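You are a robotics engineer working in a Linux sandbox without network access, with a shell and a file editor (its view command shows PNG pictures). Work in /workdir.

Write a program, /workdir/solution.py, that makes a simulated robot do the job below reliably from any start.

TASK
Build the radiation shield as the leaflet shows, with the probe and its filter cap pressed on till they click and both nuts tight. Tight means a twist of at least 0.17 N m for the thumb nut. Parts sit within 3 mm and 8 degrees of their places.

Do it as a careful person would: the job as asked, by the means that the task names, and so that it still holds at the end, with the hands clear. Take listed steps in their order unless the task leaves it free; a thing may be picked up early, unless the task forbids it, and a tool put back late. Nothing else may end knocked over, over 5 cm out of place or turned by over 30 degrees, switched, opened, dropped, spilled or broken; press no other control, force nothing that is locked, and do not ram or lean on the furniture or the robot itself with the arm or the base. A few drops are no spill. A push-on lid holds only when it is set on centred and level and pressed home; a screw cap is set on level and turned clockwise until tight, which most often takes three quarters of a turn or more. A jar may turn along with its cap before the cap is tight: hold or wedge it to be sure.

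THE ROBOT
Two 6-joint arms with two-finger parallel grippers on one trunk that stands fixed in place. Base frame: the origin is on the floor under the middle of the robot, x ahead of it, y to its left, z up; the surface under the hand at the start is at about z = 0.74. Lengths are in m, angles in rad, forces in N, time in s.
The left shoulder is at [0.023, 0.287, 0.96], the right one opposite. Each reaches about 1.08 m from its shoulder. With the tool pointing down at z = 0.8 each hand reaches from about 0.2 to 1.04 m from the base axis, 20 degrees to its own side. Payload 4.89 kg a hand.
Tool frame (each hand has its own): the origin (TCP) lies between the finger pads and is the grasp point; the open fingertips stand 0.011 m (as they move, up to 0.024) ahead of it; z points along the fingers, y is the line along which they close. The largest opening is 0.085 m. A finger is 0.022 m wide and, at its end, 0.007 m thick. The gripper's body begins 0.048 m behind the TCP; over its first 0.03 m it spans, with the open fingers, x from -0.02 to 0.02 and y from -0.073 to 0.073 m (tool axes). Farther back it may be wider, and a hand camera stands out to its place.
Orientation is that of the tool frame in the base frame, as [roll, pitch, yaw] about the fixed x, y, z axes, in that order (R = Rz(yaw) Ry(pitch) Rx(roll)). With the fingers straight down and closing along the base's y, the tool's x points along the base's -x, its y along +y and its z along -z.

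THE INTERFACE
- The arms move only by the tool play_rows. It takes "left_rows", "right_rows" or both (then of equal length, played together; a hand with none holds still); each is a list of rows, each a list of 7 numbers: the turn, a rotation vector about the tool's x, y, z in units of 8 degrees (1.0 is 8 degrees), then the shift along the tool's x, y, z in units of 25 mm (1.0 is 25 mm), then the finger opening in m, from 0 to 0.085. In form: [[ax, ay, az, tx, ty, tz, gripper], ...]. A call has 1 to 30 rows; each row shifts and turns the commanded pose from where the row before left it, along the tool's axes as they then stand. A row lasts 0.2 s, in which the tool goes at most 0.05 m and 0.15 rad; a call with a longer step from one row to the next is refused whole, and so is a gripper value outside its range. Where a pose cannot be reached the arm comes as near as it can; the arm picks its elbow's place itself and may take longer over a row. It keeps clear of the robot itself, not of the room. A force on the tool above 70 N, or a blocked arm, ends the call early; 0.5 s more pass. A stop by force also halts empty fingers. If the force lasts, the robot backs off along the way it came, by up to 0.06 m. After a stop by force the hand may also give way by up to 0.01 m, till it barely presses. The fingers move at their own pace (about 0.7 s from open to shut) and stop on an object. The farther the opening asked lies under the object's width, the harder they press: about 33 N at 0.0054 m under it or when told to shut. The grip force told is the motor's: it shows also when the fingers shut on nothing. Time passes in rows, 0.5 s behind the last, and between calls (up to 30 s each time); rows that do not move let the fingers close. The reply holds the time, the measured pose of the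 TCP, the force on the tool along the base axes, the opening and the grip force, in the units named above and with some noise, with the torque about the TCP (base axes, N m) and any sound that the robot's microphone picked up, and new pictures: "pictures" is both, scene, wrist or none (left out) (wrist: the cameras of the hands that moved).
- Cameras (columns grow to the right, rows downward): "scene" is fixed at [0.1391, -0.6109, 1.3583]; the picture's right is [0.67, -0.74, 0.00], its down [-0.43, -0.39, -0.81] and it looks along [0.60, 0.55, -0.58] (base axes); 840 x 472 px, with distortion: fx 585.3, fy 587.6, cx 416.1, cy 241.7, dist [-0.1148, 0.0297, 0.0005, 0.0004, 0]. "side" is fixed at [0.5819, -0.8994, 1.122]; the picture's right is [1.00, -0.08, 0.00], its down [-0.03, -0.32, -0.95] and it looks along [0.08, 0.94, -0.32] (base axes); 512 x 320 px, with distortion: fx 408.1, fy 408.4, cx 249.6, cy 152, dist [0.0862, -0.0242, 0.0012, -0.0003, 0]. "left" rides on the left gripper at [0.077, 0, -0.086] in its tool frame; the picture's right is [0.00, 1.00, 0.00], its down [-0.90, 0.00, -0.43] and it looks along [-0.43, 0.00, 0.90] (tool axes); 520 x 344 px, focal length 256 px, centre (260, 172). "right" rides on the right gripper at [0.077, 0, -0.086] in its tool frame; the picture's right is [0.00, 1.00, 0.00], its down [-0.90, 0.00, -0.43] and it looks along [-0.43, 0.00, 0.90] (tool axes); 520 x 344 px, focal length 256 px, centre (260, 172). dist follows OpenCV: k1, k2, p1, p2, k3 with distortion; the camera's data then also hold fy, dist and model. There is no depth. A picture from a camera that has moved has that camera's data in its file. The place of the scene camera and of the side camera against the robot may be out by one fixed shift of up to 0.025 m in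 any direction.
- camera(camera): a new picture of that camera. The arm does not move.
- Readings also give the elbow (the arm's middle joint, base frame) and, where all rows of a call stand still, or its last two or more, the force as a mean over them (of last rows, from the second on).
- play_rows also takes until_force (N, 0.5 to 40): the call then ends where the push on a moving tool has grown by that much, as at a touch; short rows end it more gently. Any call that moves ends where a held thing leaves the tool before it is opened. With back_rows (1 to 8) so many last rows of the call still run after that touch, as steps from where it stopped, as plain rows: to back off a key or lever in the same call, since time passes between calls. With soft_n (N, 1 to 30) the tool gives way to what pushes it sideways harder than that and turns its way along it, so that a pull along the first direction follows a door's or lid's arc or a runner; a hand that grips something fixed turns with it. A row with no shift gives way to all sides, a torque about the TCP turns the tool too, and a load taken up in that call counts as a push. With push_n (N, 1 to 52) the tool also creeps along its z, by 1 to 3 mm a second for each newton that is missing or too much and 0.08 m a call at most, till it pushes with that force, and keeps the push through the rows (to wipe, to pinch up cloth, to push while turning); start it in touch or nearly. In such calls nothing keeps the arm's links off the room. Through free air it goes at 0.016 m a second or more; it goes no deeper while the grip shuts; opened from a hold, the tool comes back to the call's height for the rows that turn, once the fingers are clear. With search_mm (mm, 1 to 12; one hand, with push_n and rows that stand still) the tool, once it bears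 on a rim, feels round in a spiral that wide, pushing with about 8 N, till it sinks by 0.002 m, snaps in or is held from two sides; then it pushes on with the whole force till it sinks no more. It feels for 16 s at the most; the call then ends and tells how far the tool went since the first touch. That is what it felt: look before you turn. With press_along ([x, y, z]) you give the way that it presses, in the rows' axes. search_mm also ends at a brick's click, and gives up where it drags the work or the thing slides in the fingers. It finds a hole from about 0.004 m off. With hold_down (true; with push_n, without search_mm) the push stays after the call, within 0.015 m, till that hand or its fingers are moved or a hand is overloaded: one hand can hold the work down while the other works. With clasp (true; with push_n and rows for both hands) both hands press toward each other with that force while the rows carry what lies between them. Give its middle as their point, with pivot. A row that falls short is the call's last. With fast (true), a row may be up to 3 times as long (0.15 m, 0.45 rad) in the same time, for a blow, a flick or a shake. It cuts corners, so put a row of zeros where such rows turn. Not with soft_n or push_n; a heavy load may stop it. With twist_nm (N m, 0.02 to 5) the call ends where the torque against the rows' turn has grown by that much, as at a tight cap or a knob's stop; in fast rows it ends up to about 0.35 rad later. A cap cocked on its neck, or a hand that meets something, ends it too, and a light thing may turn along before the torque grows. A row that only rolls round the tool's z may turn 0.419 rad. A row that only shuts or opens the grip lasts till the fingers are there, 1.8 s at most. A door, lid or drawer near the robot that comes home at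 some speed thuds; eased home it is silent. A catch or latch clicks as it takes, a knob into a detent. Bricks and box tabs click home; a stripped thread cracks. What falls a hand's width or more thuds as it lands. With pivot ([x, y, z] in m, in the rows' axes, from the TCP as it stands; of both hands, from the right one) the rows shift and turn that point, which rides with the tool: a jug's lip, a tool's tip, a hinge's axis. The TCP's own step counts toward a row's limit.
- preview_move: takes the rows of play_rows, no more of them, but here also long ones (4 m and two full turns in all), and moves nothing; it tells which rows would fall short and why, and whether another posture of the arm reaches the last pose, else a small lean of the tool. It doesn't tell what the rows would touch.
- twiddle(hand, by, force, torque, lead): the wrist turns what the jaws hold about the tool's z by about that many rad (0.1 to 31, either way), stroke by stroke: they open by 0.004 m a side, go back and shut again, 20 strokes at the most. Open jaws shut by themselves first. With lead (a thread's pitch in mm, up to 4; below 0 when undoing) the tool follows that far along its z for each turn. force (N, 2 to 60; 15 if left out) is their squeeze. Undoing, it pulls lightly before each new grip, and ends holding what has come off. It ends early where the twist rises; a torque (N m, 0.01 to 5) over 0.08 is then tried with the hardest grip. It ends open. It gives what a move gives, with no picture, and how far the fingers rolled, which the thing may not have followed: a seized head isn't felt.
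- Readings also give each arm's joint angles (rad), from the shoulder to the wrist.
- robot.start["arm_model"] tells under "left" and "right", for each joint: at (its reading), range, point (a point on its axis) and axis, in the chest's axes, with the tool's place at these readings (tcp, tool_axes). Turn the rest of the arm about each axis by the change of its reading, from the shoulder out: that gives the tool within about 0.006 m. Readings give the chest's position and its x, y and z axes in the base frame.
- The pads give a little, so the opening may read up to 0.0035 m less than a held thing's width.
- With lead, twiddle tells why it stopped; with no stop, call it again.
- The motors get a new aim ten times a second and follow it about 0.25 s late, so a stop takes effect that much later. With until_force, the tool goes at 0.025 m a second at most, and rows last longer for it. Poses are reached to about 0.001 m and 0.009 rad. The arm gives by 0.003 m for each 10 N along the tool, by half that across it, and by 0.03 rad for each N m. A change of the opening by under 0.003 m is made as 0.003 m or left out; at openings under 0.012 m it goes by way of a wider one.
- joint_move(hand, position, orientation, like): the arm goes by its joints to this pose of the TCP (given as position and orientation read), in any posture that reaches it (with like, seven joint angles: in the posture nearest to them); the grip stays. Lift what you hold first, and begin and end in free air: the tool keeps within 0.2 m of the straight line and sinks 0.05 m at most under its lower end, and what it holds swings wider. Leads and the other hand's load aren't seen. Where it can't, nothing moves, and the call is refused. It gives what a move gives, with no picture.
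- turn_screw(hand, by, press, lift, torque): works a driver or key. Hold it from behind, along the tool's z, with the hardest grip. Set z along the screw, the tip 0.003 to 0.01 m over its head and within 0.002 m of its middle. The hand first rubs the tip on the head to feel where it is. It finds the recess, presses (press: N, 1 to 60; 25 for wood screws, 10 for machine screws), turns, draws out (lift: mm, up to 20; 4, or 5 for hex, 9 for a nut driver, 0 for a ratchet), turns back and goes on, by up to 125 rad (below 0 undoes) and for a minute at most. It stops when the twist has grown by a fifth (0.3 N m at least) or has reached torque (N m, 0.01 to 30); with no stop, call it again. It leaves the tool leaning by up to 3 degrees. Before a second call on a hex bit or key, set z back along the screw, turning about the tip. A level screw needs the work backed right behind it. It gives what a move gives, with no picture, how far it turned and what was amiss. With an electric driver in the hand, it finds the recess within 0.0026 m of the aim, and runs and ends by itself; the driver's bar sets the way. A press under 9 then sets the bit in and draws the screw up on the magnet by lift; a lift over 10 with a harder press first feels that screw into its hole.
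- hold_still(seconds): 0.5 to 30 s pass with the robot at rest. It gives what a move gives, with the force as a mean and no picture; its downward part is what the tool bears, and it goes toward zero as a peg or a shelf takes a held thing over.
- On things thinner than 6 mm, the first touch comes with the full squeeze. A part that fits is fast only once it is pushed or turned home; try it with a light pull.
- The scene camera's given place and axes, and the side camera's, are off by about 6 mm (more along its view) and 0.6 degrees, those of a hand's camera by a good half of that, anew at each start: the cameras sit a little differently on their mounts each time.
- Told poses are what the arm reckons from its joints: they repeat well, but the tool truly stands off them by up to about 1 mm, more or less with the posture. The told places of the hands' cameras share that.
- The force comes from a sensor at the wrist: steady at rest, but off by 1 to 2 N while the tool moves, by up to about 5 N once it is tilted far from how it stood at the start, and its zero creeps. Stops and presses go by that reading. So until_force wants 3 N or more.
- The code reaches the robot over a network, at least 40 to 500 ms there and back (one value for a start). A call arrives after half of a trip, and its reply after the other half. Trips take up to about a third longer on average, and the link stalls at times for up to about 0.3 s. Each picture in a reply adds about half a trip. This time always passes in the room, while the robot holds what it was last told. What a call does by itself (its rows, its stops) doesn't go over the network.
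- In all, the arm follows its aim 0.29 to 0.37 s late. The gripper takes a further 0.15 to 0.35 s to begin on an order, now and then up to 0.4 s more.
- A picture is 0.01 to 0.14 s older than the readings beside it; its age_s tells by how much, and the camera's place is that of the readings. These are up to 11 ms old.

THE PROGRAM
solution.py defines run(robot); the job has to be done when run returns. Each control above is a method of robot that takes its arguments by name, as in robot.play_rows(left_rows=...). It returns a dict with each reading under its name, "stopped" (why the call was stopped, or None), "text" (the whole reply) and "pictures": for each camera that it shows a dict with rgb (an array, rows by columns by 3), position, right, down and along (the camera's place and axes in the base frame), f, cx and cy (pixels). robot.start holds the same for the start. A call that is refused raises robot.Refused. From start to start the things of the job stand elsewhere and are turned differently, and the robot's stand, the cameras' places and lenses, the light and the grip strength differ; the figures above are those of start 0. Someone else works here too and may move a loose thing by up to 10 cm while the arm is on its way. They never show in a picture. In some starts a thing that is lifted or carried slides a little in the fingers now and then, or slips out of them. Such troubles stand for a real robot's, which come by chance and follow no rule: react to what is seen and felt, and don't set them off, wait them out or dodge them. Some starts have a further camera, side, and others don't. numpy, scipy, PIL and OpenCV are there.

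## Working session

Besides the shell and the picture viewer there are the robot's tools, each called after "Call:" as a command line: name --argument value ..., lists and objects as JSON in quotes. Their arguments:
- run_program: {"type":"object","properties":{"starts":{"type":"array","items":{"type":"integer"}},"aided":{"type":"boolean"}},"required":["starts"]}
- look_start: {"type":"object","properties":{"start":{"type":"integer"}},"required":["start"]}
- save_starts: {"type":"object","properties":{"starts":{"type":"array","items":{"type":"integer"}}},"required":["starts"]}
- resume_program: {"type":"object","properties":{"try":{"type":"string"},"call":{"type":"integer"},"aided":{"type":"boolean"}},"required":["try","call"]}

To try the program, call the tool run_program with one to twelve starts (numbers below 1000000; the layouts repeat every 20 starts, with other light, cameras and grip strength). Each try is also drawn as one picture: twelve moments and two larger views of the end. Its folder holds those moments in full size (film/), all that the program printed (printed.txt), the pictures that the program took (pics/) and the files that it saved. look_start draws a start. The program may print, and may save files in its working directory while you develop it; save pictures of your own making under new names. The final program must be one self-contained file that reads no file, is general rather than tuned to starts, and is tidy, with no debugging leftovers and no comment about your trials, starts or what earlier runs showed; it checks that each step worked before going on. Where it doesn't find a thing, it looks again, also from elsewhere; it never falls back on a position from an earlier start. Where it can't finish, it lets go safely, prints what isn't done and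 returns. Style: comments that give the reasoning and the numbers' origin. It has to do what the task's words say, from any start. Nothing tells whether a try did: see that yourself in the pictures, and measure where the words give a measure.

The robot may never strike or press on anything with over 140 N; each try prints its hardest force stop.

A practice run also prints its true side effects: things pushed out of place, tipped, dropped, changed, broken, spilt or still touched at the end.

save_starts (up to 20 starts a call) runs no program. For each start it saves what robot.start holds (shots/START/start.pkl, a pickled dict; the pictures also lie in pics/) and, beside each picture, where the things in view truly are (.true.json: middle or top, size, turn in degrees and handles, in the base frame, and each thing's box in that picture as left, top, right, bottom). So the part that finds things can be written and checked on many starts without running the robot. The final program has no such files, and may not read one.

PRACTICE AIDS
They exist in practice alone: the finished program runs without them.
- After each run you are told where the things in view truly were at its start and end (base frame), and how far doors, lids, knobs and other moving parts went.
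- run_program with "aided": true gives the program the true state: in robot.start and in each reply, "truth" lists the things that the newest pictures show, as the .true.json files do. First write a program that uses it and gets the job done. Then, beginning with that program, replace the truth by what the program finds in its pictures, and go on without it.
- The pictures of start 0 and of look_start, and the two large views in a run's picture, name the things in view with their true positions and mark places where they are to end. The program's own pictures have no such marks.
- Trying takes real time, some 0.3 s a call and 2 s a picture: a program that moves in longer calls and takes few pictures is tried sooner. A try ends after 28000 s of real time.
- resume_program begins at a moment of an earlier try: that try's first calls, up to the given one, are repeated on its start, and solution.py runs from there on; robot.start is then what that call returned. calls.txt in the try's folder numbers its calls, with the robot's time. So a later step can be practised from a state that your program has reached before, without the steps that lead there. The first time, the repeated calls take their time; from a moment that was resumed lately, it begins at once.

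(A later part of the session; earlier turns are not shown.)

```bash
cd /workdir && cat src/80_job.py
```

```text
# ---------------------------------------------------------------------------------------------
# The job
# ---------------------------------------------------------------------------------------------

# A spacer and a plate's deck make one storey; the deck's underside is 11 mm over the plate's foot.
STOREY, DECK = 16.9 * MM, 11 * MM

# The rods are thinner for the length of their thread, and a part can catch on the step below it.
THREAD = 14 * MM

# A part finds its rod from 1.2 mm off under this push, and does not yet shift between the pads.
PUSH = 8.0

# Half as much again as the 0.17 N m that is asked for.
TIGHT = 0.26

# Where to try a part that stands on a rim: twice as aimed, then on a honeycomb of 1.7 mm.
FEELING = [np.zeros(3), np.zeros(3)] + [
    radius * MM * heading((first + step) * DEG)
    for radius, first in ((1.7, 0), (2.9, 30), (3.4, 0)) for step in (0, 180, 60, 240, 120, 300)]


# A step of the leaflet: the part, the side of its rod (0 for the centre), and the heights of its
# foot over the base plate when it is home, when it meets its rod or socket, and when it has gone as
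# far as it goes by itself. The hand may let it go by slide before that.
Step = collections.namedtuple("Step", "name shape side home meets rests slide")


def leaflet_steps():
    yield Step("the probe", PROBE, 0, 1.5 * MM, 12 * MM, 4 * MM, 0)
    yield Step("the filter cap", CAP, 0, 40.5 * MM, 51.6 * MM, 40.5 * MM, 5 * MM)
    for storey in range(5):
        floor, name = storey * STOREY, f"louvre plate {storey + 1}" if storey < 4 else "the roof"
        for side, hand in ((-1, "right"), (1, "left")):
            yield Step(f"the {hand} spacer under {name}", SPACER, side, floor, ROD_LENGTH, floor,
                       ROD_LENGTH - 0.01 - floor)
        deck = floor + SPACER.height
        yield Step(name, PLATE if storey < 4 else ROOF, 0, deck - DECK, ROD_LENGTH - DECK,
                   deck - DECK, ROD_LENGTH - 0.01 - deck)
    for side, hand in ((-1, "right"), (1, "left")):
        yield Step(f"the {hand} thumb nut", NUT, side, 5 * STOREY, ROD_LENGTH, 89 * MM, 0)


class Job(Workshop):
    """Builds the shield."""

    def __init__(self, robot):
        super().__init__(robot)
        self.load = None                     # the plan under way, and the thing in the hand's axes
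        self.placer = None                   # the arm that has set on the part of the present step

    def on_base(self, side, height):
        return self.bench.base.pose @ Pose((0, side * ROD_OFFSET, height))

    def handiness(self, thing):
        """Things that stand upright, free and on top come first, those that gave trouble last."""
        free = min(norm(other.middle - thing.middle) - other.shape.bulk
                   for other in self.bench.things if other is not thing)
        setbacks = sum(norm(pose.p - thing.middle) < 0.04
                       for arm in self.arms for pose in arm.shunned)
        return min(free, 0.04) + 0.03 * thing.pose.z[2] + thing.middle[2] - setbacks

    def choose(self, shape, seat):
        """A plan toward the seat for a thing of this shape, and the close views that it rests on."""
        unchecked, views = set(self.bench.loose), []
        for _ in range(6):
            things = sorted((thing for thing in self.bench.loose if thing.shape is shape),
                            key=lambda thing: 0.012 * (thing in unchecked) - self.handiness(thing))
            if not things:
                raise Trouble(f"no {shape.name} was found")
            plan = next(filter(None, plans(self.bench, self.arms, things, seat)), None)
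            if plan is None:
                break
            if plan.thing not in unchecked:
                return plan, views
            unchecked = set(self.bench.loose) - {plan.thing}
            views = self.inspect(plan.thing)
        for arm in self.arms:
            arm.shunned.clear()
        raise Trouble(f"there is no way to take the {shape.name}")

    def grasp(self, plan, pose):
        """Shuts the hand on the thing at the pose, and gives the thing as it sits in the hand."""
        arm, thing = plan.arm, plan.thing
        arm.lower(pose, 5, 3 * MM)
        if norm(arm.pose.p - pose.p) > 3 * MM:
            raise Trouble(f"something was in the way to the {thing.shape.name}")
        arm.set_opening(0)
        if arm.width < MM or abs(arm.width - plan.width + MM) > 2.5 * MM:
            arm.set_opening(plan.opening)
            raise Trouble(f"the grip missed the {thing.shape.name}")
        # The closing fingers have centred the thing between them.
        landing = (arm.pose.p - pose.p) @ pose.R * (1, 0, 1)
        return Thing(thing.shape, pose.inverse() @ thing.pose).shifted(-landing)

    def pick(self, plan, views):
        """Takes the thing after a last look from right over it."""
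        arm, thing, others = plan.arm, plan.thing, self.bench.things
        arm.opening = plan.opening
        view = self.travel(arm, plan.pick.shifted(0.045 * UP))
        before = thing.middle
        fit([thing], [view] + [v for v in views if v.arm is arm], (3, 2, 1.5), others=others)
        print("   hover", round(support(thing, [view], others), 2), ((thing.middle - before) / MM).round(1))
        if support(thing, [view], others) < 0.35:
            raise Trouble(f"the {thing.shape.name} has moved")
        pose = plan.pick.shifted(thing.middle - before)
        arm.move(pose.shifted(0.025 * UP), 0.01)
        held = self.grasp(plan, pose)
        self.bench.loose.remove(thing)
        return held

    def sight(self, held, view):
        """Corrects by a picture how the thing sits in the hand, and gives it as it was seen."""
        seen, axes = Thing(held.shape, view.tool @ held.pose), view.tool.R
        if held.shape in DISCS:
            firm = loose = leeway(1, 1, 3, 2, 5, 5)
        else:
            # One picture doesn't tell how far away a small thing is.
            ray = unit(seen.middle - view.camera.p)
            axes = np.c_[unit(cross(axes[:, 1], ray)), axes[:, 1], ray]
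            firm, loose = leeway(3, 1, 0.01, 0.01, 0.01, 0.01), leeway(5, 1, 0.01, 0.01, 15, 0.01)
        # It may have slid and swivelled between the pads, but that has to show clearly.
        slid = [seen.turned(angle * DEG * axes[:, 1]).shifted(-sag * MM * UP)
                for angle in (-20, -8, 8, 20) for sag in (0, 4)]
        fit([seen], [view], (4, 3, 2, 2, 1.5), firm, axes=axes)
        fit(slid, [view], (4, 3, 2, 2, 1.5), loose, axes=axes)
        best = max([seen] + slid, key=lambda guess: support(guess, [view]) + 0.17 * (guess is seen))
        print("   sight", round(support(best, [view]), 2), ((view.tool.local(best.middle) - held.middle) / MM).round(1), (turn_vector(view.tool.R.T @ best.pose.R @ held.pose.R.T) / DEG).round(1), round(view.width / MM, 1), round(support(seen, [view]), 2))
        if support(best, [view]) < 0.3:
            raise Trouble(f"the {held.shape.name} has shifted in the hand")
        held.pose = view.tool.inverse() @ best.pose
        return best

    def track_base(self, views, others=()):
        """The base has some play between its rails, and each push may shift it."""
        bench, before = self.bench, self.bench.base.pose
        fit([bench.base], views, (3, 2, 1.5, 1), SLIDING, [*bench.built, *others])
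        print("   base", (bench.base.pose.p / MM).round(1)[:2], round(bearing(bench.base.pose.R[:, 0]) / DEG, 1), round(support(bench.base, views, [*bench.built, *others]), 2), len(views))
        for thing in bench.built:
            thing.pose = bench.base.pose @ before.inverse() @ thing.pose

    def rub(self, arm, radius, twist=0.0, about=UP):
        """Circles with a push of about 4 N, so that a part drops off the step that it rests on."""
        centre = Pose(arm.pose.p - 1.5 * MM * UP, arm.aim.R)
        twisted = centre.turned(turn(twist * UP), about)
        arm.play([twisted.shifted(radius * way) for way in circle(0, 1)] + [centre])

    def slide_down(self, arm, held, bottom):
        """Follows a part down its rod, past the step where the thread ends."""
        for count, (radius, twist) in enumerate(((1, 0), (1.6, 0), (1.1, 1), (1.1, -1))):
            if arm.pose.p[2] - bottom.p[2] > 2.5 * MM:
                self.rub(arm, radius * MM, twist * DEG, arm.aim(held.middle))
                short = arm.lower(Pose([*arm.aim.p[:2], bottom.p[2]], arm.aim.R), 5, 1.5 * MM)
                print("   rub", count, "short", round(short / MM, 1), ((arm.pose.p - bottom.p)[:2] / MM).round(1))

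    def insert(self, plan, held):
        """Lowers the held thing onto its rod or into its socket, feeling round if need be."""
        arm, entry, base = plan.arm, plan.seat.entry, self.bench.base
        goal, arm.clicks = base.pose.inverse() @ plan.goal, 0
        # A chamfer stops a part within 2.5 mm. The probe goes no farther unless it is pressed.
        caught = 0.8 * MM if held.shape is PROBE else 4 * MM
        for count, offset in enumerate(FEELING):
            if count in (0, 1, 8):
                home = base.pose @ goal @ held.pose.inverse()
                view = self.travel(arm, home.shifted((entry + 0.014) * UP), held)
                seen = self.sight(held, view)
                if held.shape not in DISCS:                    # those hide the rods
                    self.track_base([view], [seen])
            # A thing can only slide in the pads' plane, so that direction is tried first.
            home = base.pose @ goal @ held.pose.inverse()
            home = home.shifted(turn((bearing(home.R[:, 1]) + np.pi / 2) * UP) @ offset)
            bottom = home.shifted(plan.drop * UP)
            if Room(self.bench).arm_gap(arm, bottom, plan.width, 1) < 0:
                raise Trouble(f"the {held.shape.name} sits too crooked in the hand")
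            for height in (7 * MM, 4 * MM):
                arm.move(home.shifted((entry + height) * UP), 0.01)
            depth = entry - plan.drop - arm.lower(bottom, PUSH, 1.5 * MM)
            print("   try", count, "depth", round(depth / MM, 1), "short", round((entry - plan.drop - depth) / MM, 1), ((arm.pose.p - home.p)[:2] / MM).round(1), arm.reading("force"))
            if depth > caught:
                if entry > THREAD:
                    self.slide_down(arm, held, bottom)
                return
            arm.lift(9 * MM)
        raise Trouble(f"the {held.shape.name} did not go on")

    def hand_over(self, plan, held):
        """Passes the held thing to the other hand, and gives that one's plan and hold."""
        giver, relay, back = plan.arm, plan.relay, Pose(-0.06 * UP)
        taker, thing, grip = relay.arm, relay.thing, plan.goal.inverse() @ relay.pick
        view = self.travel(giver, plan.goal @ held.pose.inverse(), held)
        thing.pose = self.sight(held, view).pose
        taker.opening = relay.opening
        taker.move(thing.pose @ grip @ back @ back)
        try:
            taker.move(thing.pose @ grip @ back, 0.02, rest=2, pictures="wrist")
            fit([thing], [View(taker)], (4, 3, 2, 1.5), leeway(3, 3, 3, 1, 1, 1))
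            print("   taker", round(support(thing, [View(taker)]), 2), ((thing.pose.p - (view.tool @ held.pose).p) / MM).round(1))
            taker.move(thing.pose @ grip @ Pose(-0.025 * UP), 0.01)
            self.load = relay, self.grasp(relay, thing.pose @ grip)
            giver.set_opening(giver.width + 2 * RELEASE)
            giver.move(giver.aim @ back, 0.005)
        finally:
            taker.move(taker.aim @ back @ back, 0.01)
        return self.load

    def lay_down(self, arm, held, pose):
        pose = pose @ held.pose.inverse()
        self.travel(arm, pose.shifted(0.02 * UP), held)
        arm.lower(pose)

    def let_go(self, arm):
        self.load = None
        arm.set_opening(arm.width + 2 * RELEASE + MM)
        arm.lift(0.03)

    def bring(self, shape, seat):
        """Sets a thing of this shape on the seat, by way of the mat if need be. Gives the arm."""
        for _ in range(6):
            plan, views = self.choose(shape, seat)
            try:
                held = self.pick(plan, views)
                self.load = plan, held
                if plan.relay:
                    plan, held = self.hand_over(plan, held)
                if plan.seat is seat:
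                    self.insert(plan, held)
                else:
                    self.lay_down(plan.arm, held, plan.goal.shifted(plan.drop * UP))
                self.let_go(plan.arm)
            except Trouble:
                plan.arm.shunned.append(plan.pick)
                raise
            if plan.seat is seat:
                return plan.arm
            self.bench.loose.append(Thing(held.shape, plan.goal))
        raise Trouble(f"the {shape.name} would not lie as it was laid")

    def locate(self, step, part, views):
        """Gives the part the pose over its home that the views show, and tells if they show it."""
        part.pose = self.on_base(step.side, step.rests)
        self.track_base(views)
        others = [thing for thing in self.bench.things if thing is not part]
        guesses = [Thing(step.shape, self.on_base(step.side, height))
                   for height in np.arange(step.home, step.meets + 3 * MM, 5 * MM)]
        if step.shape in DISCS:
            # Hanging by one hole, a disc sags 10 degrees till the other jams; it may also swing.
            guesses += [guess.turned(guess.pose.R @ (sag, sway, 0) * DEG) for guess in guesses[1:]
                        for sag in (-10, 0, 10) for sway in (-12, 0, 12) if sag or sway]
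        fit(guesses, views, (5, 4, 3, 2, 1.5), leeway(1, 1, 4, 4, 4, 1), others)
        scores = [likeness(guess, views, others) for guess in guesses]
        part.pose = guesses[np.argmax(scores)].pose
        print("   built", step.shape.name, ((part.pose.p - self.on_base(step.side, step.home).p) / MM).round(1), round(angle_between(part.pose.z, UP) / DEG, 1), np.round(scores, 2)[:3], np.round(max(scores[3:] + [0]), 2), len(views))
        return max(scores) > UNDECIDED

    def is_home(self, step, part):
        """Looks for the part from two sides, if need be with the other hand too."""
        middle = self.on_base(step.side, step.home + step.shape.height / 2).p
        for arm in sorted(self.arms, key=lambda arm: arm is not self.placer):
            arm.opening = WIDEST
            views = [view for facing in (-35 * DEG, 35 * DEG)
                     for view in self.look(arm, middle, facing, 45 * DEG, 0.19 + step.shape.radius)]
            if self.locate(step, part, views):
                lean = angle_between(part.pose.z, UP) / DEG
                return (part.pose.p[2] < BASE_TOP + step.home + 2.5 * MM
                        and lean < (3 if step.shape in DISCS else 7))
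        self.bench.built.remove(part)
        self.placer = None
        raise Trouble(f"the {step.shape.name} is not where it was let go")

    def touch(self, point, opening, depth):
        """Sets the fingertips on the point, which may give way by the depth."""
        arm = self.placer
        arm.opening = opening
        # Turned so, the hand passes between the rods.
        outward = bearing(point - arm.shoulder)
        facing = outward + wrap(bearing(self.bench.base.pose.R[:, 1]) - outward, np.pi)
        pose = Pose(point + fingertip(opening) * UP, tool_axes(facing))
        self.travel(arm, pose.shifted(0.025 * UP))
        # The gripper mends a small miss of its opening by a step of 3 mm, which would pinch.
        arm.opening = arm.width if opening else 0.0
        arm.lower(pose.shifted(-depth * UP))

    def tap(self, step, part):
        """Frees a part that hangs, with the fingertips astride the rod where it is highest."""
        side = step.side or -np.sign(part.pose.z @ self.bench.base.pose.R[:, 1])
        self.touch(self.on_base(side, ROD_LENGTH - 0.01).p, 0.01, 0.04)
        for radius in (1.2 * MM, 1.8 * MM):
            self.rub(self.placer, radius)
        self.let_go(self.placer)

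    def press(self, part):
        """Presses the probe by its shoulder, or the cap by its top, harder till it clicks."""
        arm = self.placer
        height, opening = (38 * MM, 9.5 * MM) if part.shape is PROBE else (CAP.height, 0)
        self.touch(part.pose(height * UP), opening, 3 * MM)
        # Push fits take 45 N at the most: what bears more without a click was home before.
        for force in (15, 25, 35, 45, 52):
            arm.play([arm.aim] * 8, push_n=force)
            if arm.clicks:
                break
        arm.play([arm.aim] * 8, push_n=3)
        self.let_go(arm)

    def tighten(self, step, nut):
        """Runs the nut down its six turns of thread, till it bears on the roof."""
        arm = self.placer
        arm.opening = 34 * MM
        # The fingertips circle just over the roof's knob, and are set back up as they follow down.
        knob = BASE_TOP + step.home - PLATE.height + ROOF.height
        start = arm.rolled(np.r_[nut.middle[:2], knob + 2.5 * MM + fingertip(2 * NUT.radius)], -UP, 0)
        self.travel(arm, start.shifted(0.03 * UP))
        arm.lower(start)
        rolled, stops = 0, 0
        for _ in range(8):
            arm.reply = self.robot.twiddle(hand=arm.side, by=12, torque=TIGHT, lead=1)
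            arm.aim, arm.opening = arm.pose, arm.width
            rolled += arm.reply["fingers rolled"]
            stops = stops + 1 if "twist" in (arm.reply["stopped"] or "") else 0
            print("   tw", arm.reply["stopped"], arm.reply["fingers rolled"], ((arm.pose.p - start.p) / MM).round(1))
            # An early stop may be a finger that has met something, and has to repeat itself.
            if stops > (rolled < 30):
                arm.lift(0.03)
                return
            arm.move(Pose(start.p, arm.aim.R))
        raise Trouble("the thumb nut did not get tight")

    def mount(self, step):
        """Does one step of the leaflet, or what is left of it after a trouble."""
        if self.placer is None:
            poses = spun(self.on_base(step.side, step.rests), 2 if step.shape in DISCS else 24)
            self.placer = self.bring(step.shape, Seat(poses, step.meets - step.rests, step.slide))
            # Till it has been seen, the hands keep clear of the highest place where it may be.
            self.bench.built.append(Thing(step.shape, self.on_base(step.side, step.meets)))
        part, fastened = self.bench.built[-1], step.shape not in (PROBE, CAP, NUT)
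        for _ in range(4):
            if self.is_home(step, part) and fastened:
                self.placer = None
                return
            if step.shape is NUT:
                self.tighten(step, part)
            elif step.shape in (PROBE, CAP):
                self.press(part)
            else:
                self.tap(step, part)
            fastened = True
        raise Trouble(f"the {step.shape.name} does not go home")

    def put_back(self):
        """Lays what a hand still holds back where it was taken from."""
        if self.load:
            plan, held = self.load
            if plan.arm.width > plan.width / 2:
                self.lay_down(plan.arm, held, plan.thing.pose)
            self.let_go(plan.arm)

    def recover(self):
        self.put_back()
        if self.bench and self.placer is None:
            self.survey()

    def retire(self):
        self.put_back()
        self.make_way(None)

    def attempt(self, name, action):
        """Tries the action till it works, and tells whether it did."""
        for count in range(6):
            try:
                if count:
                    self.recover()
                action()
                return True
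            except (Trouble, self.robot.Refused) as trouble:
                print(f"Trouble with {name}: {trouble}.")
        return False


def run(robot):
    job, steps = Job(robot), list(leaflet_steps())
    if job.attempt("finding the kit", job.explore):
        while steps and job.attempt(steps[0].name, functools.partial(job.mount, steps[0])):
            steps.pop(0)
    job.attempt("clearing the hands", job.retire)
    if steps:
        print("Not done: " + ", ".join(step.name for step in steps) + ".")
    else:
        print("The shield is built.")
```

```bash
cd /workdir && cat src/30_arm.py src/40_views.py
```

```text
# ---------------------------------------------------------------------------------------------
# The arms and their cameras
# ---------------------------------------------------------------------------------------------

class Trouble(Exception):
    """A step did not work out."""


WIDEST = 0.085

# The hand camera's told place on the tool. Its axes are the picture's right, down and along.
TOLD_MOUNT = Pose((0.077, 0, -0.086),
                  turn(-np.arcsin(0.4302) * LEFT) @ turn(90 * DEG * UP))


def fingertip(opening):
    """How far the fingertips stand ahead of the TCP: they swing on links of 57.5 mm."""
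    return np.sqrt(0.0575 ** 2 - (opening / 2 - 0.0055) ** 2) - 0.033


def tool_axes(facing, tilt=0.0):
    """Fingers down with the camera looking toward facing; tilt swings the fingers that way too."""
    return turn(facing * UP) @ turn((np.pi - tilt) * LEFT)


class Arm:
    """One arm: its kinematics, its moves and its last readings."""

    # Link lengths, from robot.start["arm_model"].
    UPPER, FORE, OFFSET, WRIST, HAND = 0.425, 0.392, 0.134, 0.1, 0.242

    def __init__(self, robot, side):
        self.robot, self.side = robot, side
        self.inward = 1 if side == "right" else -1
        self.shoulder = np.array([0.06, -0.42 * self.inward, 0.96])
        self.parked = Pose((0.36, -0.55 * self.inward, 1.05), tool_axes(0))
        self.mount, self.bias = TOLD_MOUNT, np.zeros(3)
        self.shunned = []                    # poses at which something went wrong
        self.clicks = 0
        self.reply = robot.start
        self.aim = self.pose
        self.opening = min(self.width, WIDEST)

    def reading(self, name):
        return np.array(self.reply[f"{self.side}_{name}"])

    @property
    def pose(self):
        axes = Rotation.from_euler("xyz", self.reading("orientation")).as_matrix()
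        return Pose(self.reading("position") + self.bias, axes)

    @property
    def width(self):
        return float(self.reading("width"))

    def wrist(self, p, z):
        """For a TCP and tool axis: the wrist's link, and its joints from the hand inward."""
        centre = p - self.HAND * z
        way = centre - self.shoulder
        swivel = bearing(way) - self.inward * np.arcsin(min(1, self.OFFSET / norm(way[:2])))
        across = heading(swivel + np.pi / 2)
        link = unit(cross(z, across))
        knuckle = centre - self.WRIST * link
        return link, np.array([centre, knuckle, knuckle - self.inward * self.OFFSET * across])

    def roll(self, pose):
        """The last joint's angle; at 0 the camera is on the side of the arm's own base."""
        link = self.wrist(pose.p, pose.z)[0]
        return np.arctan2(link @ pose.R[:, 1], -link @ pose.R[:, 0])

    def rolled(self, p, z, roll):
        x = turn(roll * z) @ -self.wrist(p, z)[0]
        return Pose(p, np.c_[x, cross(z, x), z])

    def reaches(self, pose):
        """Whether the pose leaves some room to the joints' ends, the trunk and the other hand."""
        _, (centre, knuckle, forearm_end) = self.wrist(pose.p, pose.z)
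        over_trunk = min(knuckle[0], forearm_end[0]) < 0.2 and knuckle[2] < 0.87
        wrist_straight = abs(unit(knuckle - forearm_end) @ pose.z) > 0.92
        crowded = min(norm(p[:2] - self.parked.p[:2] * (1, -1)) for p in (pose.p, centre)) < 0.27
        shunned = any(norm(pose.p - bad.p) < 0.01 and abs(pose.R - bad.R).max() < 0.2
                      for bad in self.shunned)
        return (0.17 < norm(forearm_end - self.shoulder) < self.UPPER + self.FORE - 0.012
                and abs(self.roll(pose)) < 2.95
                and not (over_trunk or wrist_straight or crowded or shunned))

    def path(self, start, end, step=0.045, bend=0.14):
        """One pose a row. The roll goes the way that the last joint allows, not the short one."""
        rolls = self.roll(start), self.roll(end)
        lean = turn_vector(swing(start.z, end.z))
        count = int(norm(end.p - start.p) / step) + 1
        while True:
            poses = [self.rolled(start.p + t * (end.p - start.p), turn(t * lean) @ start.z,
                                 np.interp(t, (0, 1), rolls))
                     for t in np.linspace(0, 1, count + 1)]
            most = max(norm(turn_vector(a.R.T @ b.R)) for a, b in zip(poses, poses[1:]))
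            if most <= bend:
                return poses[1:]
            if count > 150:
                raise Trouble("the wrist would have to flip")
            count = int(count * most / bend) + 1

    def rows(self, poses):
        steps = [a.inverse() @ b for a, b in zip([self.aim] + poses, poses)]
        rows = [[*turn_vector(s.R) / (8 * DEG), *s.p / 0.025, self.opening] for s in steps]
        return {f"{self.side}_rows": np.array(rows).tolist()}

    def play(self, poses, pictures=None, **options):
        """Runs the poses as rows, as far as the arm reaches or till a touch that is waited for."""
        for first in range(0, len(poses), 30):
            batch = poses[first:first + 30]
            if pictures and first + 30 >= len(poses):
                options["pictures"] = pictures
            self.reply = self.robot.play_rows(**self.rows(batch), **options)
            stopped, text = self.reply["stopped"], self.reply["text"]
            touched, short = "on the row's line" in text, "out of reach" in text
            self.clicks += bool(re.search("heard.*(snap|click)", text))
            # Rows are relative to a commanded pose that is never told. The arm lands about 0.5 mm
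            # beside it, so readings only nudge its estimate, unless the robot has set it anew.
            goal, pose = batch[-1], self.pose
            if touched:
                way = unit(goal.p - self.aim.p)
                self.aim = goal.shifted((pose.p - goal.p) @ way * way)
            else:
                anew = stopped or short or "push_n" in options or norm(pose.p - goal.p) > 3 * MM
                gain = 1.0 if anew else 0.4
                self.aim = Pose(goal.p + gain * (pose.p - goal.p),
                                turn(gain * turn_vector(pose.R @ goal.R.T)) @ goal.R)
            if stopped and not touched:
                raise Trouble(stopped.split(";")[0].split(": ")[-1])
            if short or touched:
                return

    def move(self, pose, step=0.045, rest=0, **options):
        self.play(self.path(self.aim, pose, step) + [pose] * rest, **options)

    def lower(self, pose, force=4.0, step=2 * MM):
        """Feels its way toward the pose, and tells how far over it the tool has stopped."""
        self.move(pose, step, until_force=force)
        return self.pose.p[2] - pose.p[2]

    def lift(self, height):
        self.move(self.aim.shifted(height * UP), 0.01)

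    def set_opening(self, opening):
        self.opening = float(np.clip(opening, 0, WIDEST))
        self.play([self.aim])

    def looking_at(self, point, distance, axes):
        """The tool pose with these axes that has the point in the middle of the picture."""
        return Pose(point - axes @ self.mount(distance * UP), axes)
# ---------------------------------------------------------------------------------------------
# Pictures
# ---------------------------------------------------------------------------------------------

def grown(image, radius):
    """The image with each cell raised to the highest value within the radius."""
    a = np.arange(-int(radius), int(radius) + 1)
    return cv2.dilate(image, np.uint8(np.hypot(*np.meshgrid(a, a)) <= radius + 0.3))


def gripper_boxes(opening):
    """Boxes (low corner, high corner) round the fingers, their links and the palm, in tool axes."""
    y, z = opening / 2 / MM, fingertip(opening) / MM
    half = [((-11, y, z - 38), (11, y + 7.5, z)),
            ((-8, y, z - 40), (8, y + 14, z - 6)),
            ((-15, y + 4, z - 62), (15, y + 30, z - 40)),
            ((-20, 0, -100), (20, y / 4 + 65, -48))]
    mirrored = [((a[0], -b[1], a[2]), (b[0], -a[1], b[2])) for a, b in half]
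    return np.array(half + mirrored) * MM


def blurred(image, sigma):
    return cv2.GaussianBlur(np.float32(image), (0, 0), sigma)


def sample(image, pixels, method=cv2.INTER_CUBIC):
    """The image's values at an array of pixels; 0 outside it."""
    flat = np.float32(pixels if pixels.ndim == 3 else pixels.reshape(1, -1, 2))
    return cv2.remap(image, flat, None, method).reshape(pixels.shape[:-1] + image.shape[2:])


# Tones are lightness and two hues that shadows leave alone: green against purple, red against blue.
TONES = np.float32([[1 / 3, -0.5, 1], [1 / 3, 1, 0], [1 / 3, -0.5, -1]])
TONE_WEIGHTS = np.float32([1, 1.5, 0.7])
COLOURS = ("green", "brass", "blue", "dark", "grey")

# How well an edge agrees with a picture that speaks neither for it nor against it.
UNDECIDED = 0.25


def tones(rgb):
    """Logarithms make contrasts independent of the exposure; the 40 keeps dark grain from it."""
    return np.log(rgb + 40) @ TONES


def colour_bits(rgb):
    """A bit for each of the COLOURS. The mat in the same picture cancels the colour cast."""
    image = tones(rgb)
    like_mat = image[(image[..., 1] > 0.08) & (abs(image[..., 2]) < 0.25)]
    mat = np.median(like_mat, axis=0) if len(like_mat) > 3000 else (4.98, 0.13, 0.03)
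    light, green, warm = np.moveaxis(image - mat, 2, 0)
    neutral = (green < -0.06) & (abs(warm) < 0.22)
    masks = [(green >= -0.06) & (abs(warm) < 0.22), warm > 0.27, warm < -0.22,
             neutral & (light < 0.03), neutral]
    return np.packbits(masks, axis=0, bitorder="little")[0]


class View:
    """A hand camera's picture with the pose it was taken from."""

    def __init__(self, arm):
        picture = arm.reply["pictures"][arm.side]
        # The camera's axes are told more finely than the tool's orientation.
        axes = turn(turn_vector(np.c_[picture["right"], picture["down"], picture["along"]]))
        self.arm, self.width = arm, arm.width
        self.told = Pose(arm.reading("position"), axes @ TOLD_MOUNT.R.T)
        self.f, self.centre = picture["f"], np.array([picture["cx"], picture["cy"]]) - 0.5
        smooth = blurred(picture["rgb"], 0.7)
        self.smooth, self.bits = np.uint16(100 * smooth), colour_bits(smooth)
        self.grey = cv2.cvtColor(picture["rgb"], cv2.COLOR_RGB2GRAY)
        self.place_camera()

    def rgb(self, pixels, method=cv2.INTER_CUBIC):
        return sample(self.smooth, pixels, method) / np.float32(100)

    def layer(self, name):
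        """The picture's lightness, or the mask of one of the COLOURS."""
        if name == "light":
            return np.log(self.grey + np.float32(40))
        return self.bits >> COLOURS.index(name) & 1

    def place_camera(self):
        """Takes up the arm's calibration, and marks the pixels that the gripper leaves free."""
        self.tool = self.told.shifted(self.arm.bias)
        self.camera = self.tool @ self.arm.mount
        self.free = np.pad(np.ones(np.array(self.grey.shape) - 6, np.uint8), 3)
        for box in gripper_boxes(self.width):
            corners = self.pixels(self.tool(list(itertools.product(*box.T))))
            cv2.fillConvexPoly(self.free, cv2.convexHull(np.int32(corners.round())), 0)

    def pixels(self, points):
        seen = self.camera.local(points)
        return self.centre + self.f * seen[..., :2] / np.maximum(seen[..., 2:], MM)

    def rays(self, pixels):
        return unit(np.c_[(pixels - self.centre) / self.f, np.ones(len(pixels))] @ self.camera.R.T)

    def shows(self, points):
        return sample(self.free, self.pixels(points), cv2.INTER_NEAREST) > 0

    def outline(self, thing, spacing):
        """Points on the thing's visible edges, with their pixels and normals in the picture."""
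        points, tangents = thing.shape.edges(thing.pose.local(self.camera.p), spacing)
        pixels = self.pixels(thing.pose(points))
        along = unit(self.pixels(thing.pose(points + 0.1 * MM * tangents)) - pixels)
        return thing.pose(points), pixels, along @ [[0, 1], [-1, 0]]

    def match(self, thing, reach, others):
        """Looks across each of the thing's edges, reach pixels each way, for the picture's edge.

        Returns the edge points, how their pixels follow a shift, their misses, their trust, and
        whether they lie in glare that has burnt out the picture.
        """
        eye = self.camera.p
        distance = norm(thing.middle - eye)
        spacing = np.ceil(3 * distance / self.f / MM) * MM / 2        # about 1.5 pixels
        points, pixels, normals = self.outline(thing, spacing)
        seen = self.shows(points)
        for other in others:
            aside = norm(cross(other.middle - eye, thing.middle - eye)) / distance
            if other is not thing and aside < thing.shape.bulk + other.shape.bulk:
                seen &= ~other.shape.hides(other.pose.local(points), other.pose.local(eye))
        grain = max(1, self.f * MM / distance)
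        reach = np.ceil(2 * reach * grain) / 2
        steps = np.arange(-reach - 1, reach + 1.01, 0.5)
        profile = self.rgb(pixels[:, None] + steps[:, None] * normals[:, None])
        glare = profile.min((1, 2)) > 235
        profile = profile / (profile.mean(1, keepdims=True) + 40) @ TONES
        slope = norm((profile[:, 2:] - profile[:, :-2]) * TONE_WEIGHTS)
        before, peak, after = slope[:, :-2], slope[:, 1:-1], slope[:, 2:]
        peak = peak * ((peak >= before) & (peak > after))
        best = np.arange(len(points)), (peak * np.exp(-(steps[2:-2] / reach) ** 2)).argmax(1)
        before, peak, after = before[best], peak[best], after[best]
        miss = steps[2 + best[1]] + np.clip(
            0.25 * (after - before) / np.maximum(2 * peak - before - after, 1e-6), -0.25, 0.25)
        depth = self.camera.local(points)[:, 2:]
        follow = np.c_[self.f * normals, -((pixels - self.centre) * normals).sum(1)] / depth
        trust = np.clip((peak - 0.015) / 0.06, 0, 1)
        return [a[seen] for a in (points, follow @ self.camera.R.T / grain, miss / grain, trust, glare)]


# How far a fit may take a pose from its first guess: shifts along, then turns about x, y and z.
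def leeway(*mm_then_degrees):
    return np.array(mm_then_degrees) * np.repeat([MM, DEG], 3)


SLIDING = leeway(3, 3, 0.001, 0.001, 0.001, 1)
RESTING = leeway(10, 10, 0.4, 0.3, 0.3, 30)
LEANING = leeway(10, 10, 3, 8, 8, 30)
MOUNTED = leeway(4, 4, 4, 0.5, 0.5, 0.5)


def in_range(thing, views):
    return [view for view in views if norm(thing.middle - view.camera.p) < 0.4
            and (abs(view.pixels(thing.middle) - view.centre) < view.centre).all()]


def fit(things, views, reaches, leeways=RESTING, others=(), arms=(), axes=np.eye(3)):
    """Moves the things, and the camera mounts of arms, till their edges lie on the pictures'.

    There is one Gauss-Newton step for each reach; edges that miss by much count little.
    """
    leeways = np.vstack([np.broadcast_to(leeways, (len(things), 6))] + [MOUNTED] * len(arms))
    stiffness, moved = leeways.ravel() ** -2.0, np.zeros(leeways.size)
    for reach in reaches:
        normal, pull = np.diag(stiffness), -stiffness * moved
        for i, thing in enumerate(things):
            for view in in_range(thing, views):
                points, follow, miss, trust, _ = view.match(thing, reach, others)
                rates, slots = [follow @ axes, np.cross(points - thing.middle, follow) @ axes], [i]
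                if view.arm in arms:
                    rates += [-follow @ view.tool.R,
                              -np.cross(points - view.camera.p, follow) @ view.tool.R]
                    slots += [len(things) + arms.index(view.arm)]
                rates, slots = np.hstack(rates), (6 * np.c_[slots] + np.arange(6)).ravel()
                weighted = rates.T * trust / (1 + (3 * miss / reach) ** 2)
                normal[np.ix_(slots, slots)] += weighted @ rates
                pull[slots] += weighted @ miss
        step = np.linalg.solve(normal, pull)
        moved += step
        steps = step.reshape(-1, 2, 3)
        for thing, (shift, spin) in zip(things, steps @ axes.T):
            thing.pose = thing.pose.turned(turn(spin), thing.middle).shifted(shift)
        for arm, (shift, spin) in zip(arms, steps[len(things):]):
            arm.mount = Pose(arm.mount.p + shift, turn(spin) @ arm.mount.R)
        for view in views if arms else ():
            view.place_camera()


def agreement(thing, views, others=()):
    """For each step along the thing's edges, how well the pictures bear it out, from 0 to 1."""
    matches = [view.match(thing, 1.5, others)[2:] for view in in_range(thing, views)]
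    miss, trust, glare = np.hstack(matches + [np.zeros((3, 3))])
    return np.maximum(trust * np.exp(-(miss / 0.7) ** 2), UNDECIDED * glare)


def support(thing, views, others=()):
    return agreement(thing, views, others).mean()


def overlap(thing, views):
    """How well the thing's outline covers the patch of its colour, from 0 to 1."""
    common, either = 0, 1
    for view in in_range(thing, views):
        span = int(view.f * thing.shape.bulk / view.camera.local(thing.middle)[2]) + 4
        window = np.round(view.pixels(thing.middle)) + np.mgrid[-span:span, -span:span].T
        eye = thing.pose.local(view.camera.p)
        inside = thing.shape.hides(eye + view.rays(window.reshape(-1, 2)) @ thing.pose.R, eye)
        inside = np.uint8(inside.reshape(2 * span, 2 * span))
        free, coloured = (sample(mask, window, cv2.INTER_NEAREST)
                          for mask in (view.free, view.layer(thing.shape.colour)))
        common += (free & inside & coloured).sum()
        either += (free & (inside | coloured & grown(inside, 4))).sum()
    return common / either
```

```bash
cd /workdir && cat src/50_bench.py
```

```text
# ---------------------------------------------------------------------------------------------
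# Finding the things on the bench
# ---------------------------------------------------------------------------------------------

# The table's height is given; the mat and the base plate on it are 10 mm thick each.
TABLE, MAT, BASE_TOP = 0.74, 0.75, 0.76
BASE_HALF = 72 * MM                       # the base plate with the rails round it

# The angles between its axis and the vertical at which each small thing can come to rest.
RESTING_LEANS = {SPACER: (0, 90), PROBE: (0, 90), CAP: (0, 90, 180), NUT: (0, 60, 90, 180),
                 RING: (0,)}


def resting(shape, point, lean, spin):
    """The shape at rest on the level of the point, with its middle over it."""
    thing = Thing(shape, Pose(R=turn(spin * UP) @ turn(lean * LEFT)))
    lowest = thing.pose(shape.skin(3 * MM))[:, 2].min()
    thing.pose.p[:] = np.subtract(point, [*thing.middle[:2], lowest])
    return thing


def peaks(image, least, apart):
    """The highest cells of an image that lie some cells apart, the highest first."""
    image = image.copy()
    while image.max() > least:
        row, column = np.unravel_index(image.argmax(), image.shape)
        cv2.circle(image, (int(column), int(row)), apart, 0, cv2.FILLED)
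        yield row, column


def nearest_views(point, views, count):
    views = [view for view in views if view.shows(point + 9 * MM * circle(0, 1)).all()]
    return sorted(views, key=lambda view: norm(view.camera.p - point))[:count]


def likeness(thing, views, others=()):
    """How much the pictures show this thing here, by edges and colour. A true one has over 0.35."""
    if thing.shape.colour == "grey":
        return support(thing, views, others)
    return support(thing, views, others) * np.sqrt(overlap(thing, views))


def rough_likeness(thing, shifts, views):
    """A quick measure like the last, which forgives 1.5 mm, for the thing at many shifts."""
    edges, colour, count = np.zeros((3, len(shifts)))
    skin = thing.pose(thing.shape.skin(6 * MM))
    for view in views:
        _, pixels, normals = view.outline(thing, 3 * MM)
        moves = (view.pixels(thing.middle + shifts) - view.pixels(thing.middle))[:, None]
        across = normals * 1.5 * MM * view.f / norm(thing.middle - view.camera.p)
        one, other = (tones(view.rgb(pixels + moves + side * across, cv2.INTER_LINEAR))
                      for side in (-1, 1))
        free = sample(view.free, pixels + moves, cv2.INTER_NEAREST)
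        edges += (np.minimum(norm((one - other) * TONE_WEIGHTS) / 0.25, 1) * free).mean(1)
        colour += sample(view.layer(thing.shape.colour) & view.free, view.pixels(skin) + moves,
                         cv2.INTER_NEAREST).mean(1)
        count += free.mean(1)
    return edges * colour / (count + 0.1) ** 2


def evidence(disc, views):
    """The length of edge that a guess explains, less what it claims in vain or of the bare mat."""
    skin = disc.pose(disc.shape.skin(6 * MM))
    bare = [sample(view.layer("green") & view.free, view.pixels(skin), cv2.INTER_NEAREST).mean()
            for view in views]
    return np.sum(agreement(disc, views) - UNDECIDED - 2 * np.mean(bare))


def turn_to_holes(disc, views):
    """Spins a plate or the roof till its rod holes lie on the two darkest spots at their radius."""
    spins = [Pose(R=turn(a * UP)) for a in np.arange(-90, 90, 3) * DEG]
    holes = np.array([(disc.pose @ spin)(disc.shape.holes[:, (0, 1, 4)]) for spin in spins])
    darkness = np.zeros(len(spins))
    for view in in_range(disc, views):
        light = tones(view.rgb(view.pixels(holes)))[..., 0]
        darkness += ((np.median(light) - light) * view.shows(holes)).sum(1)
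    disc.pose = disc.pose @ spins[darkness.argmax()]


def settle_disc(guesses, views):
    """Fits the guesses, then the best of them as a plate and as the roof, either way up."""
    def best_of(discs, reaches):
        fit(discs, views, reaches, LEANING)
        return max(discs, key=lambda disc: evidence(disc, views))

    pose = best_of(guesses, (8, 6, 4, 3)).pose
    # Turned over about this point, the skirt stays where it is.
    over = pose.turned(turn(np.pi * pose.R[:, 0]), pose(4.6 * MM * UP))
    best = best_of([Thing(shape, way) for shape in DISCS for way in (pose, over)], (4, 3, 2, 1.5))
    turn_to_holes(best, views)
    # The skirt has several edges close together, and a fit may have locked on the wrong one.
    return best_of([best.shifted(rise * MM * UP) for rise in (0, -2.5, 2.5)], (3, 2, 2, 1.5))


def triangulated_features(views):
    """Points in space from the features that pairs of pictures share."""
    sift, seen, points = cv2.SIFT_create(contrastThreshold=0.025), [], [np.zeros((0, 3))]
    for view in views:
        keys, looks = sift.detectAndCompute(view.grey, view.free)
        if len(keys) > 2:
            seen.append((view.camera.p, view.rays(cv2.KeyPoint_convert(keys)), looks))
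    for (a, a_rays, a_looks), (b, b_rays, b_looks) in itertools.combinations(seen, 2):
        pairs = [(m.queryIdx, m.trainIdx) for m, n in cv2.BFMatcher().knnMatch(a_looks, b_looks, 2)
                 if m.distance < 0.7 * n.distance]
        i, j = np.array(pairs, int).reshape(-1, 2).T
        across = np.cross(a_rays[i], b_rays[j])
        depth = (np.cross(b - a, b_rays[j]) * across).sum(1) / (norm(across) ** 2 + 1e-12)
        meet = (abs(unit(across) @ (b - a)) < 1.5 * MM) & (norm(across) > 0.15) & (depth > 0.1)
        points.append((a + depth[:, None] * a_rays[i])[meet])
    return np.vstack(points)


class Bench:
    """What is known of the bench. Maps of it are seen from above, in cells of 1 mm."""

    CELLS = (1000, 1400)

    def __init__(self, centre):
        self.mat, self.mat_half = Pose([*centre[:2], MAT]), np.zeros(2)
        self.corner = self.mat.p - np.array([*self.CELLS, 0]) * MM / 2
        self.fixed = np.full(self.CELLS, TABLE, np.float32)    # heights of all that stays put
        self.open = np.ones(self.CELLS, bool)                  # where loose things can lie
        self.base = None
        self.loose, self.built = [], []

    @property
    def things(self):
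        return [self.base] + self.built + self.loose

    def surplus(self, thing):
        """Whether the thing would be one more of its kind than the kit has."""
        return sum(other.shape is thing.shape for other in self.things) >= KIT[thing.shape]

    def place(self, cells):
        return self.corner + np.asarray(cells) @ np.eye(2, 3) * MM

    def cells(self, points):
        cells = np.rint((points - self.corner)[..., :2] / MM).astype(int)
        return tuple(np.moveaxis(np.clip(cells, 0, np.array(self.CELLS) - 1), -1, 0))

    def along(self, direction, origin=np.zeros(3)):
        """The map of how far each cell lies from the origin in that direction."""
        rows, columns = (np.arange(n) * MM * share for n, share in zip(self.CELLS, direction))
        return np.add.outer(np.float32(rows + (self.corner - origin) @ direction), np.float32(columns))

    def within(self, pose, half):
        x, y = (abs(self.along(axis, pose.p)) for axis in pose.R.T[:2])
        return (x < half[0]) & (y < half[1])

    def mosaic(self, views, height, *names):
        """The means of these layers of the pictures, cast on a level plane.

        Only what truly is at that height falls on the same cells from every side.
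        """
        totals = [np.zeros(self.CELLS, np.float32) for _ in names]
        weights = np.full(self.CELLS, 1e-3, np.float32)
        for view in views:
            rows, columns = self.cells(view.camera.p + np.array([[-0.28], [0.28]]))
            window = np.s_[rows[0]:rows[1] + 1, columns[0]:columns[1] + 1]
            points = self.place(np.dstack(np.mgrid[window])) + (height - MAT) * UP
            pixels, way = view.pixels(points), points - view.camera.p
            steep = np.clip(1 - (norm(way[..., :2]) / way[..., 2]) ** 4, 0, 1)
            for total, layer in zip([weights] + totals, [1, *map(view.layer, names)]):
                total[window] += steep * sample(np.float32(layer * view.free), pixels, cv2.INTER_LINEAR)
        return [total / weights for total in totals]

    def spot_discs(self, views, clarity=0.55):
        """Rough places of the plates and the roof: rings of edges that all face one centre."""
        light, = self.mosaic(views, MAT + 5 * MM, "light")
        light[light < 3] = np.nan                              # no picture shows these cells
        down, across = map(np.nan_to_num, np.gradient(blurred(light, 2.5)))
        steepness = down ** 2 + across ** 2 + 0.004 ** 2
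        offset = np.add.outer(np.arange(-62, 63), 1j * np.arange(-62, 63))
        ring = np.exp(2j * np.angle(offset) - ((abs(offset) - PLATE.radius / MM) / 3) ** 2)
        ring /= abs(ring).sum()
        response = (cv2.filter2D((down ** 2 - across ** 2) / steepness, -1, ring.real)
                    + cv2.filter2D(2 * down * across / steepness, -1, ring.imag))
        return [Thing(PLATE, Pose(self.place(cell))) for cell in peaks(response * self.open, clarity, 60)]

    def find_mat(self, views):
        """Finds the mat's outline, and gives the map of where it is bare."""
        green = self.mosaic(views, MAT, "green")[0] > 0.8
        _, patches, stats, _ = cv2.connectedComponentsWithStats(np.uint8(green))
        green = patches == 1 + stats[1:, cv2.CC_STAT_AREA].argmax()
        box = self.place(cv2.boxPoints(cv2.minAreaRect(np.argwhere(blurred(green, 4) > 0.5))))
        self.mat = Pose(box.mean(0), turn(wrap(bearing(box[1] - box[0]), np.pi / 2) * UP))
        self.mat_half = self.mat.local(box).max(0)[:2] + MM
        return green

    def find_base(self, views, bare):
        """The base hides the widest patch of the mat, and its socket is the dark spot in that."""
        hidden = np.uint8(self.within(self.mat, self.mat_half) & ~bare)
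        depth = cv2.distanceTransform(hidden, cv2.DIST_L2, 5)
        light = blurred(self.mosaic(views, BASE_TOP + 9 * MM, "light")[0], 7)
        middle = np.where(depth > depth.max() - 8, light, np.inf)
        socket = self.place(np.unravel_index(middle.argmin(), self.CELLS)) + (BASE_TOP - MAT) * UP
        guesses = [Thing(BASE, Pose(socket, self.mat.R @ turn(a * UP))) for a in (0, np.pi / 2)]
        fit(guesses, views, (6, 5, 4, 3, 2, 1.5))
        self.base = max(guesses, key=lambda guess: support(guess, views))

    def chart_fixtures(self, views):
        """Maps the heights of the mat, the base plate, the leaflet and any bulky clutter."""
        self.fixed[self.within(self.mat, self.mat_half)] = MAT
        self.fixed[self.within(self.base.pose, (BASE_HALF, BASE_HALF))] = BASE_TOP + MM
        # A wide warm patch beside or behind the mat is no part of the kit, but a rag or the like.
        clutter = blurred(self.mosaic(views, MAT + 0.02, "brass")[0], 20) > 0.45
        clutter = grown(np.uint8(clutter & (self.along(AHEAD, self.mat.p) > -0.1)), 20) > 0
        self.fixed[clutter] = TABLE + 0.08
        # The table ends 35 mm before the mat and 170 mm beside it.
        table = self.within(self.mat.shifted(0.045 * AHEAD), self.mat_half + (0.08, 0.165))
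        self.open = table & ~clutter & ~self.within(self.base.pose, (14 * MM, 14 * MM))
        # The leaflet leans behind the mat: it is the plane through most of the raised features.
        points = triangulated_features(views)
        points = points[(points[:, 2] > MAT + 0.02) & (self.mat.local(points)[:, 0] > 0.14)]
        if len(points) < 30:
            raise Trouble("the leaflet was not found")
        trios = np.random.default_rng(0).choice(points, (400, 3))
        on_plane = [abs((points - a) @ unit(cross(b - a, c - a))) < 3 * MM for a, b, c in trios
                    if norm(cross(b - a, c - a)) > 1e-3]
        points = points[max(on_plane, key=np.sum)]
        *slope, offset = np.linalg.lstsq(np.c_[points[:, 1:], np.ones(len(points))], points[:, 0],
                                         rcond=None)[0]
        height = self.along((1, -slope[0], 0) / slope[1], offset * AHEAD)
        along = unit([slope[0], 1, 0])
        ends = np.percentile(points @ along, (0.5, 99.5)) + (-0.05, 0.05)
        leaflet = (self.along(along) > ends[0]) & (self.along(along) < ends[1])
        self.fixed[leaflet] = np.clip(height, self.fixed, TABLE + 0.32)[leaflet]
        self.open &= ~(leaflet & (height > TABLE))

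    def resting_guesses(self, shape, point, views, heights):
        """Every way that the shape may rest near the point, each at its best place, with a score."""
        spots = point + np.mgrid[-16:17:1.6, -16:17:1.6, 0:1].reshape(3, -1).T * MM
        ground = heights[self.cells(spots)]
        free = self.open[self.cells(spots)] & ~self.taken(spots)
        steps = np.round(ground / (5 * MM))
        levels = [np.median(ground[steps == step]) for step in np.unique(steps)
                  if np.mean(free & (steps == step)) > 0.1]
        for level, lean in itertools.product(levels, RESTING_LEANS[shape]):
            places = spots[free & (abs(ground - level) < 3 * MM)]
            spins = range(0, 180 if shape is SPACER else 360, 15) if lean % 180 else [0]
            for spin in spins if len(places) else ():
                guess = resting(shape, [*point[:2], level], lean * DEG, spin * DEG)
                scores = rough_likeness(guess, places - point, views)
                guess.pose = guess.pose.shifted(places[scores.argmax()] - point)
                yield scores.max(), (shape, lean), guess

    def best_guess(self, point, shapes, views, heights):
        """The thing on these heights that best explains the pictures at the point, and its score."""
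        def rated(guess):
            return likeness(guess, views, self.things)

        kinds = {}
        scored = [entry for shape in shapes
                  for entry in self.resting_guesses(shape, point, views, heights)]
        for score, kind, guess in sorted(scored, key=lambda entry: -entry[0]):
            if score > 0.17:
                kinds.setdefault(kind, []).append(guess)
        guesses = [guess for kind in kinds.values() for guess in kind[:4]]
        if not guesses:
            return None, 0
        fit(guesses, views, (4, 3, 2, 1.5), others=self.things)
        level = max(guesses, key=rated)
        # The two ends of a lying thing look much alike, so both ways round get a fair trial.
        guesses = [level, level.turned(np.pi * UP)]
        fit(guesses, views, (3, 2, 1.5), others=self.things)
        level = max(guesses, key=rated)
        # It may also lean on the mat's edge or on a neighbour, but that has to show clearly.
        leaning = level.shifted(0)
        fit([leaning], views, (4, 3, 2, 2, 1.5), LEANING, self.things)
        return max((level, rated(level)), (leaning, rated(leaning) - 0.06), key=lambda pair: pair[1])

    def identify(self, point, shapes, views, heights):
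        """The small thing that the pictures show at the point, if they show any."""
        views = nearest_views(point, views, 4)
        if len(views) < 2:
            return None
        best, score = self.best_guess(point, shapes, views, heights)
        if score < 0.45 and SPACER not in shapes:              # it may have fallen onto another
            best, score = max((best, score), self.best_guess(point, shapes, views, heights + 0.011),
                              key=lambda pair: pair[1])
        if best is None or any(norm(best.middle - other.middle) < 11 * MM
                               for other in self.things if other.shape not in DISCS):
            return None
        # The base's shadows and rails look much like spacers.
        doubtful = abs(self.base.pose.local(best.middle)[:2]).max() < BASE_HALF or self.surplus(best)
        return best if score > (0.45 if doubtful else 0.3) else None

    def identify_disc(self, rough, views):
        """The plate or roof at a rough place, either way up, if the pictures bear it out."""
        views = nearest_views(rough.middle, views, 5)
        if len(views) < 2:
            return None
        best = settle_disc([rough.shifted(0)], views)
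        if support(best, views) < 0.55 or best.pose.p[2] > MAT + 4 * MM:
            # After a fall it may lie on the bare table, lean on something, or stand on its knob.
            ways, found = circle(0, 1)[::2], [best]
            for flat in (rough.shifted(-5 * MM * UP), resting(ROOF, rough.pose.p, np.pi, 0)):
                guesses = [flat.shifted(0.016 * way) for way in [0 * UP, *ways]]
                guesses += [flat.shifted((MAT + 0.019 - flat.middle[2]) * UP).turned(20 * DEG * way)
                            for way in ways]
                found.append(settle_disc(guesses, views))
            best = max(found, key=lambda disc: evidence(disc, views))
        return best if support(best, views) > (0.45 if self.surplus(best) else 0.3) else None

    def heights(self, things):
        """The map of the fixtures with these things on it."""
        heights = self.fixed.copy()
        for thing in things:
            points = thing.pose(thing.shape.skin(0.7 * MM))
            np.maximum.at(heights, self.cells(points), np.float32(points[:, 2]))
        return heights

    def taken(self, points):
        """Whether each point lies within 4 mm of a small thing that is known, seen from above."""
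        skins = [t.pose(t.shape.skin(4 * MM)) for t in self.things
                 if t.shape not in DISCS and norm(t.pose.p - points[0]) < 0.12]
        near = norm((np.vstack(skins + [np.zeros((0, 3))])[:, None] - points)[..., :2]) < 4.5 * MM
        return near.any(0)

    def find_loose(self, views, centre, radius):
        """Lists anew the loose things within the radius of the centre, the plainest first."""
        def inside(point, margin=0.0):
            return norm((point - centre)[:2]) < radius + margin

        self.loose = [thing for thing in self.loose if not inside(thing.middle)
                      or len(nearest_views(thing.middle, views, 2)) < 2]
        for disc in self.spot_discs(views, 0.35):
            known = [self.base.pose.p] + [t.middle for t in self.loose if t.shape in DISCS]
            if inside(disc.middle, 0.02) and norm(disc.middle - known).min() > 0.05:
                self.loose += filter(None, [self.identify_disc(disc, views)])
        ground = self.heights(thing for thing in self.things if thing.shape in DISCS)
        # 2 mm over the mat cuts through every small thing, on the mat or on the table beside it.
        maps = dict(zip(COLOURS[1:], self.mosaic(views, MAT + 2 * MM, *COLOURS[1:])))
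        clear_mat = self.open & (grown(np.uint8(abs(ground - MAT) > MM), 9) == 0)
        built = [thing.shape for thing in self.built]
        for colour, shapes, where in (("blue", [PROBE], self.open), ("brass", [CAP, NUT], self.open),
                                      ("grey", [SPACER, RING], clear_mat),
                                      ("dark", [SPACER, RING], self.open)):
            shapes = [shape for shape in shapes if built.count(shape) < KIT[shape]]
            spots = (blurred(maps[colour], 3.5) - blurred(maps[colour], 16)) * where
            barren = []
            for point in map(self.place, peaks(spots, 0.3, 5)):
                if (inside(point, 0.012) and all(norm(point - p) > 0.014 for p in barren)
                        and not self.taken(point[None])[0]):
                    if thing := self.identify(point, shapes, views, ground):
                        self.loose.append(thing)
                    else:
                        barren.append(point)
```

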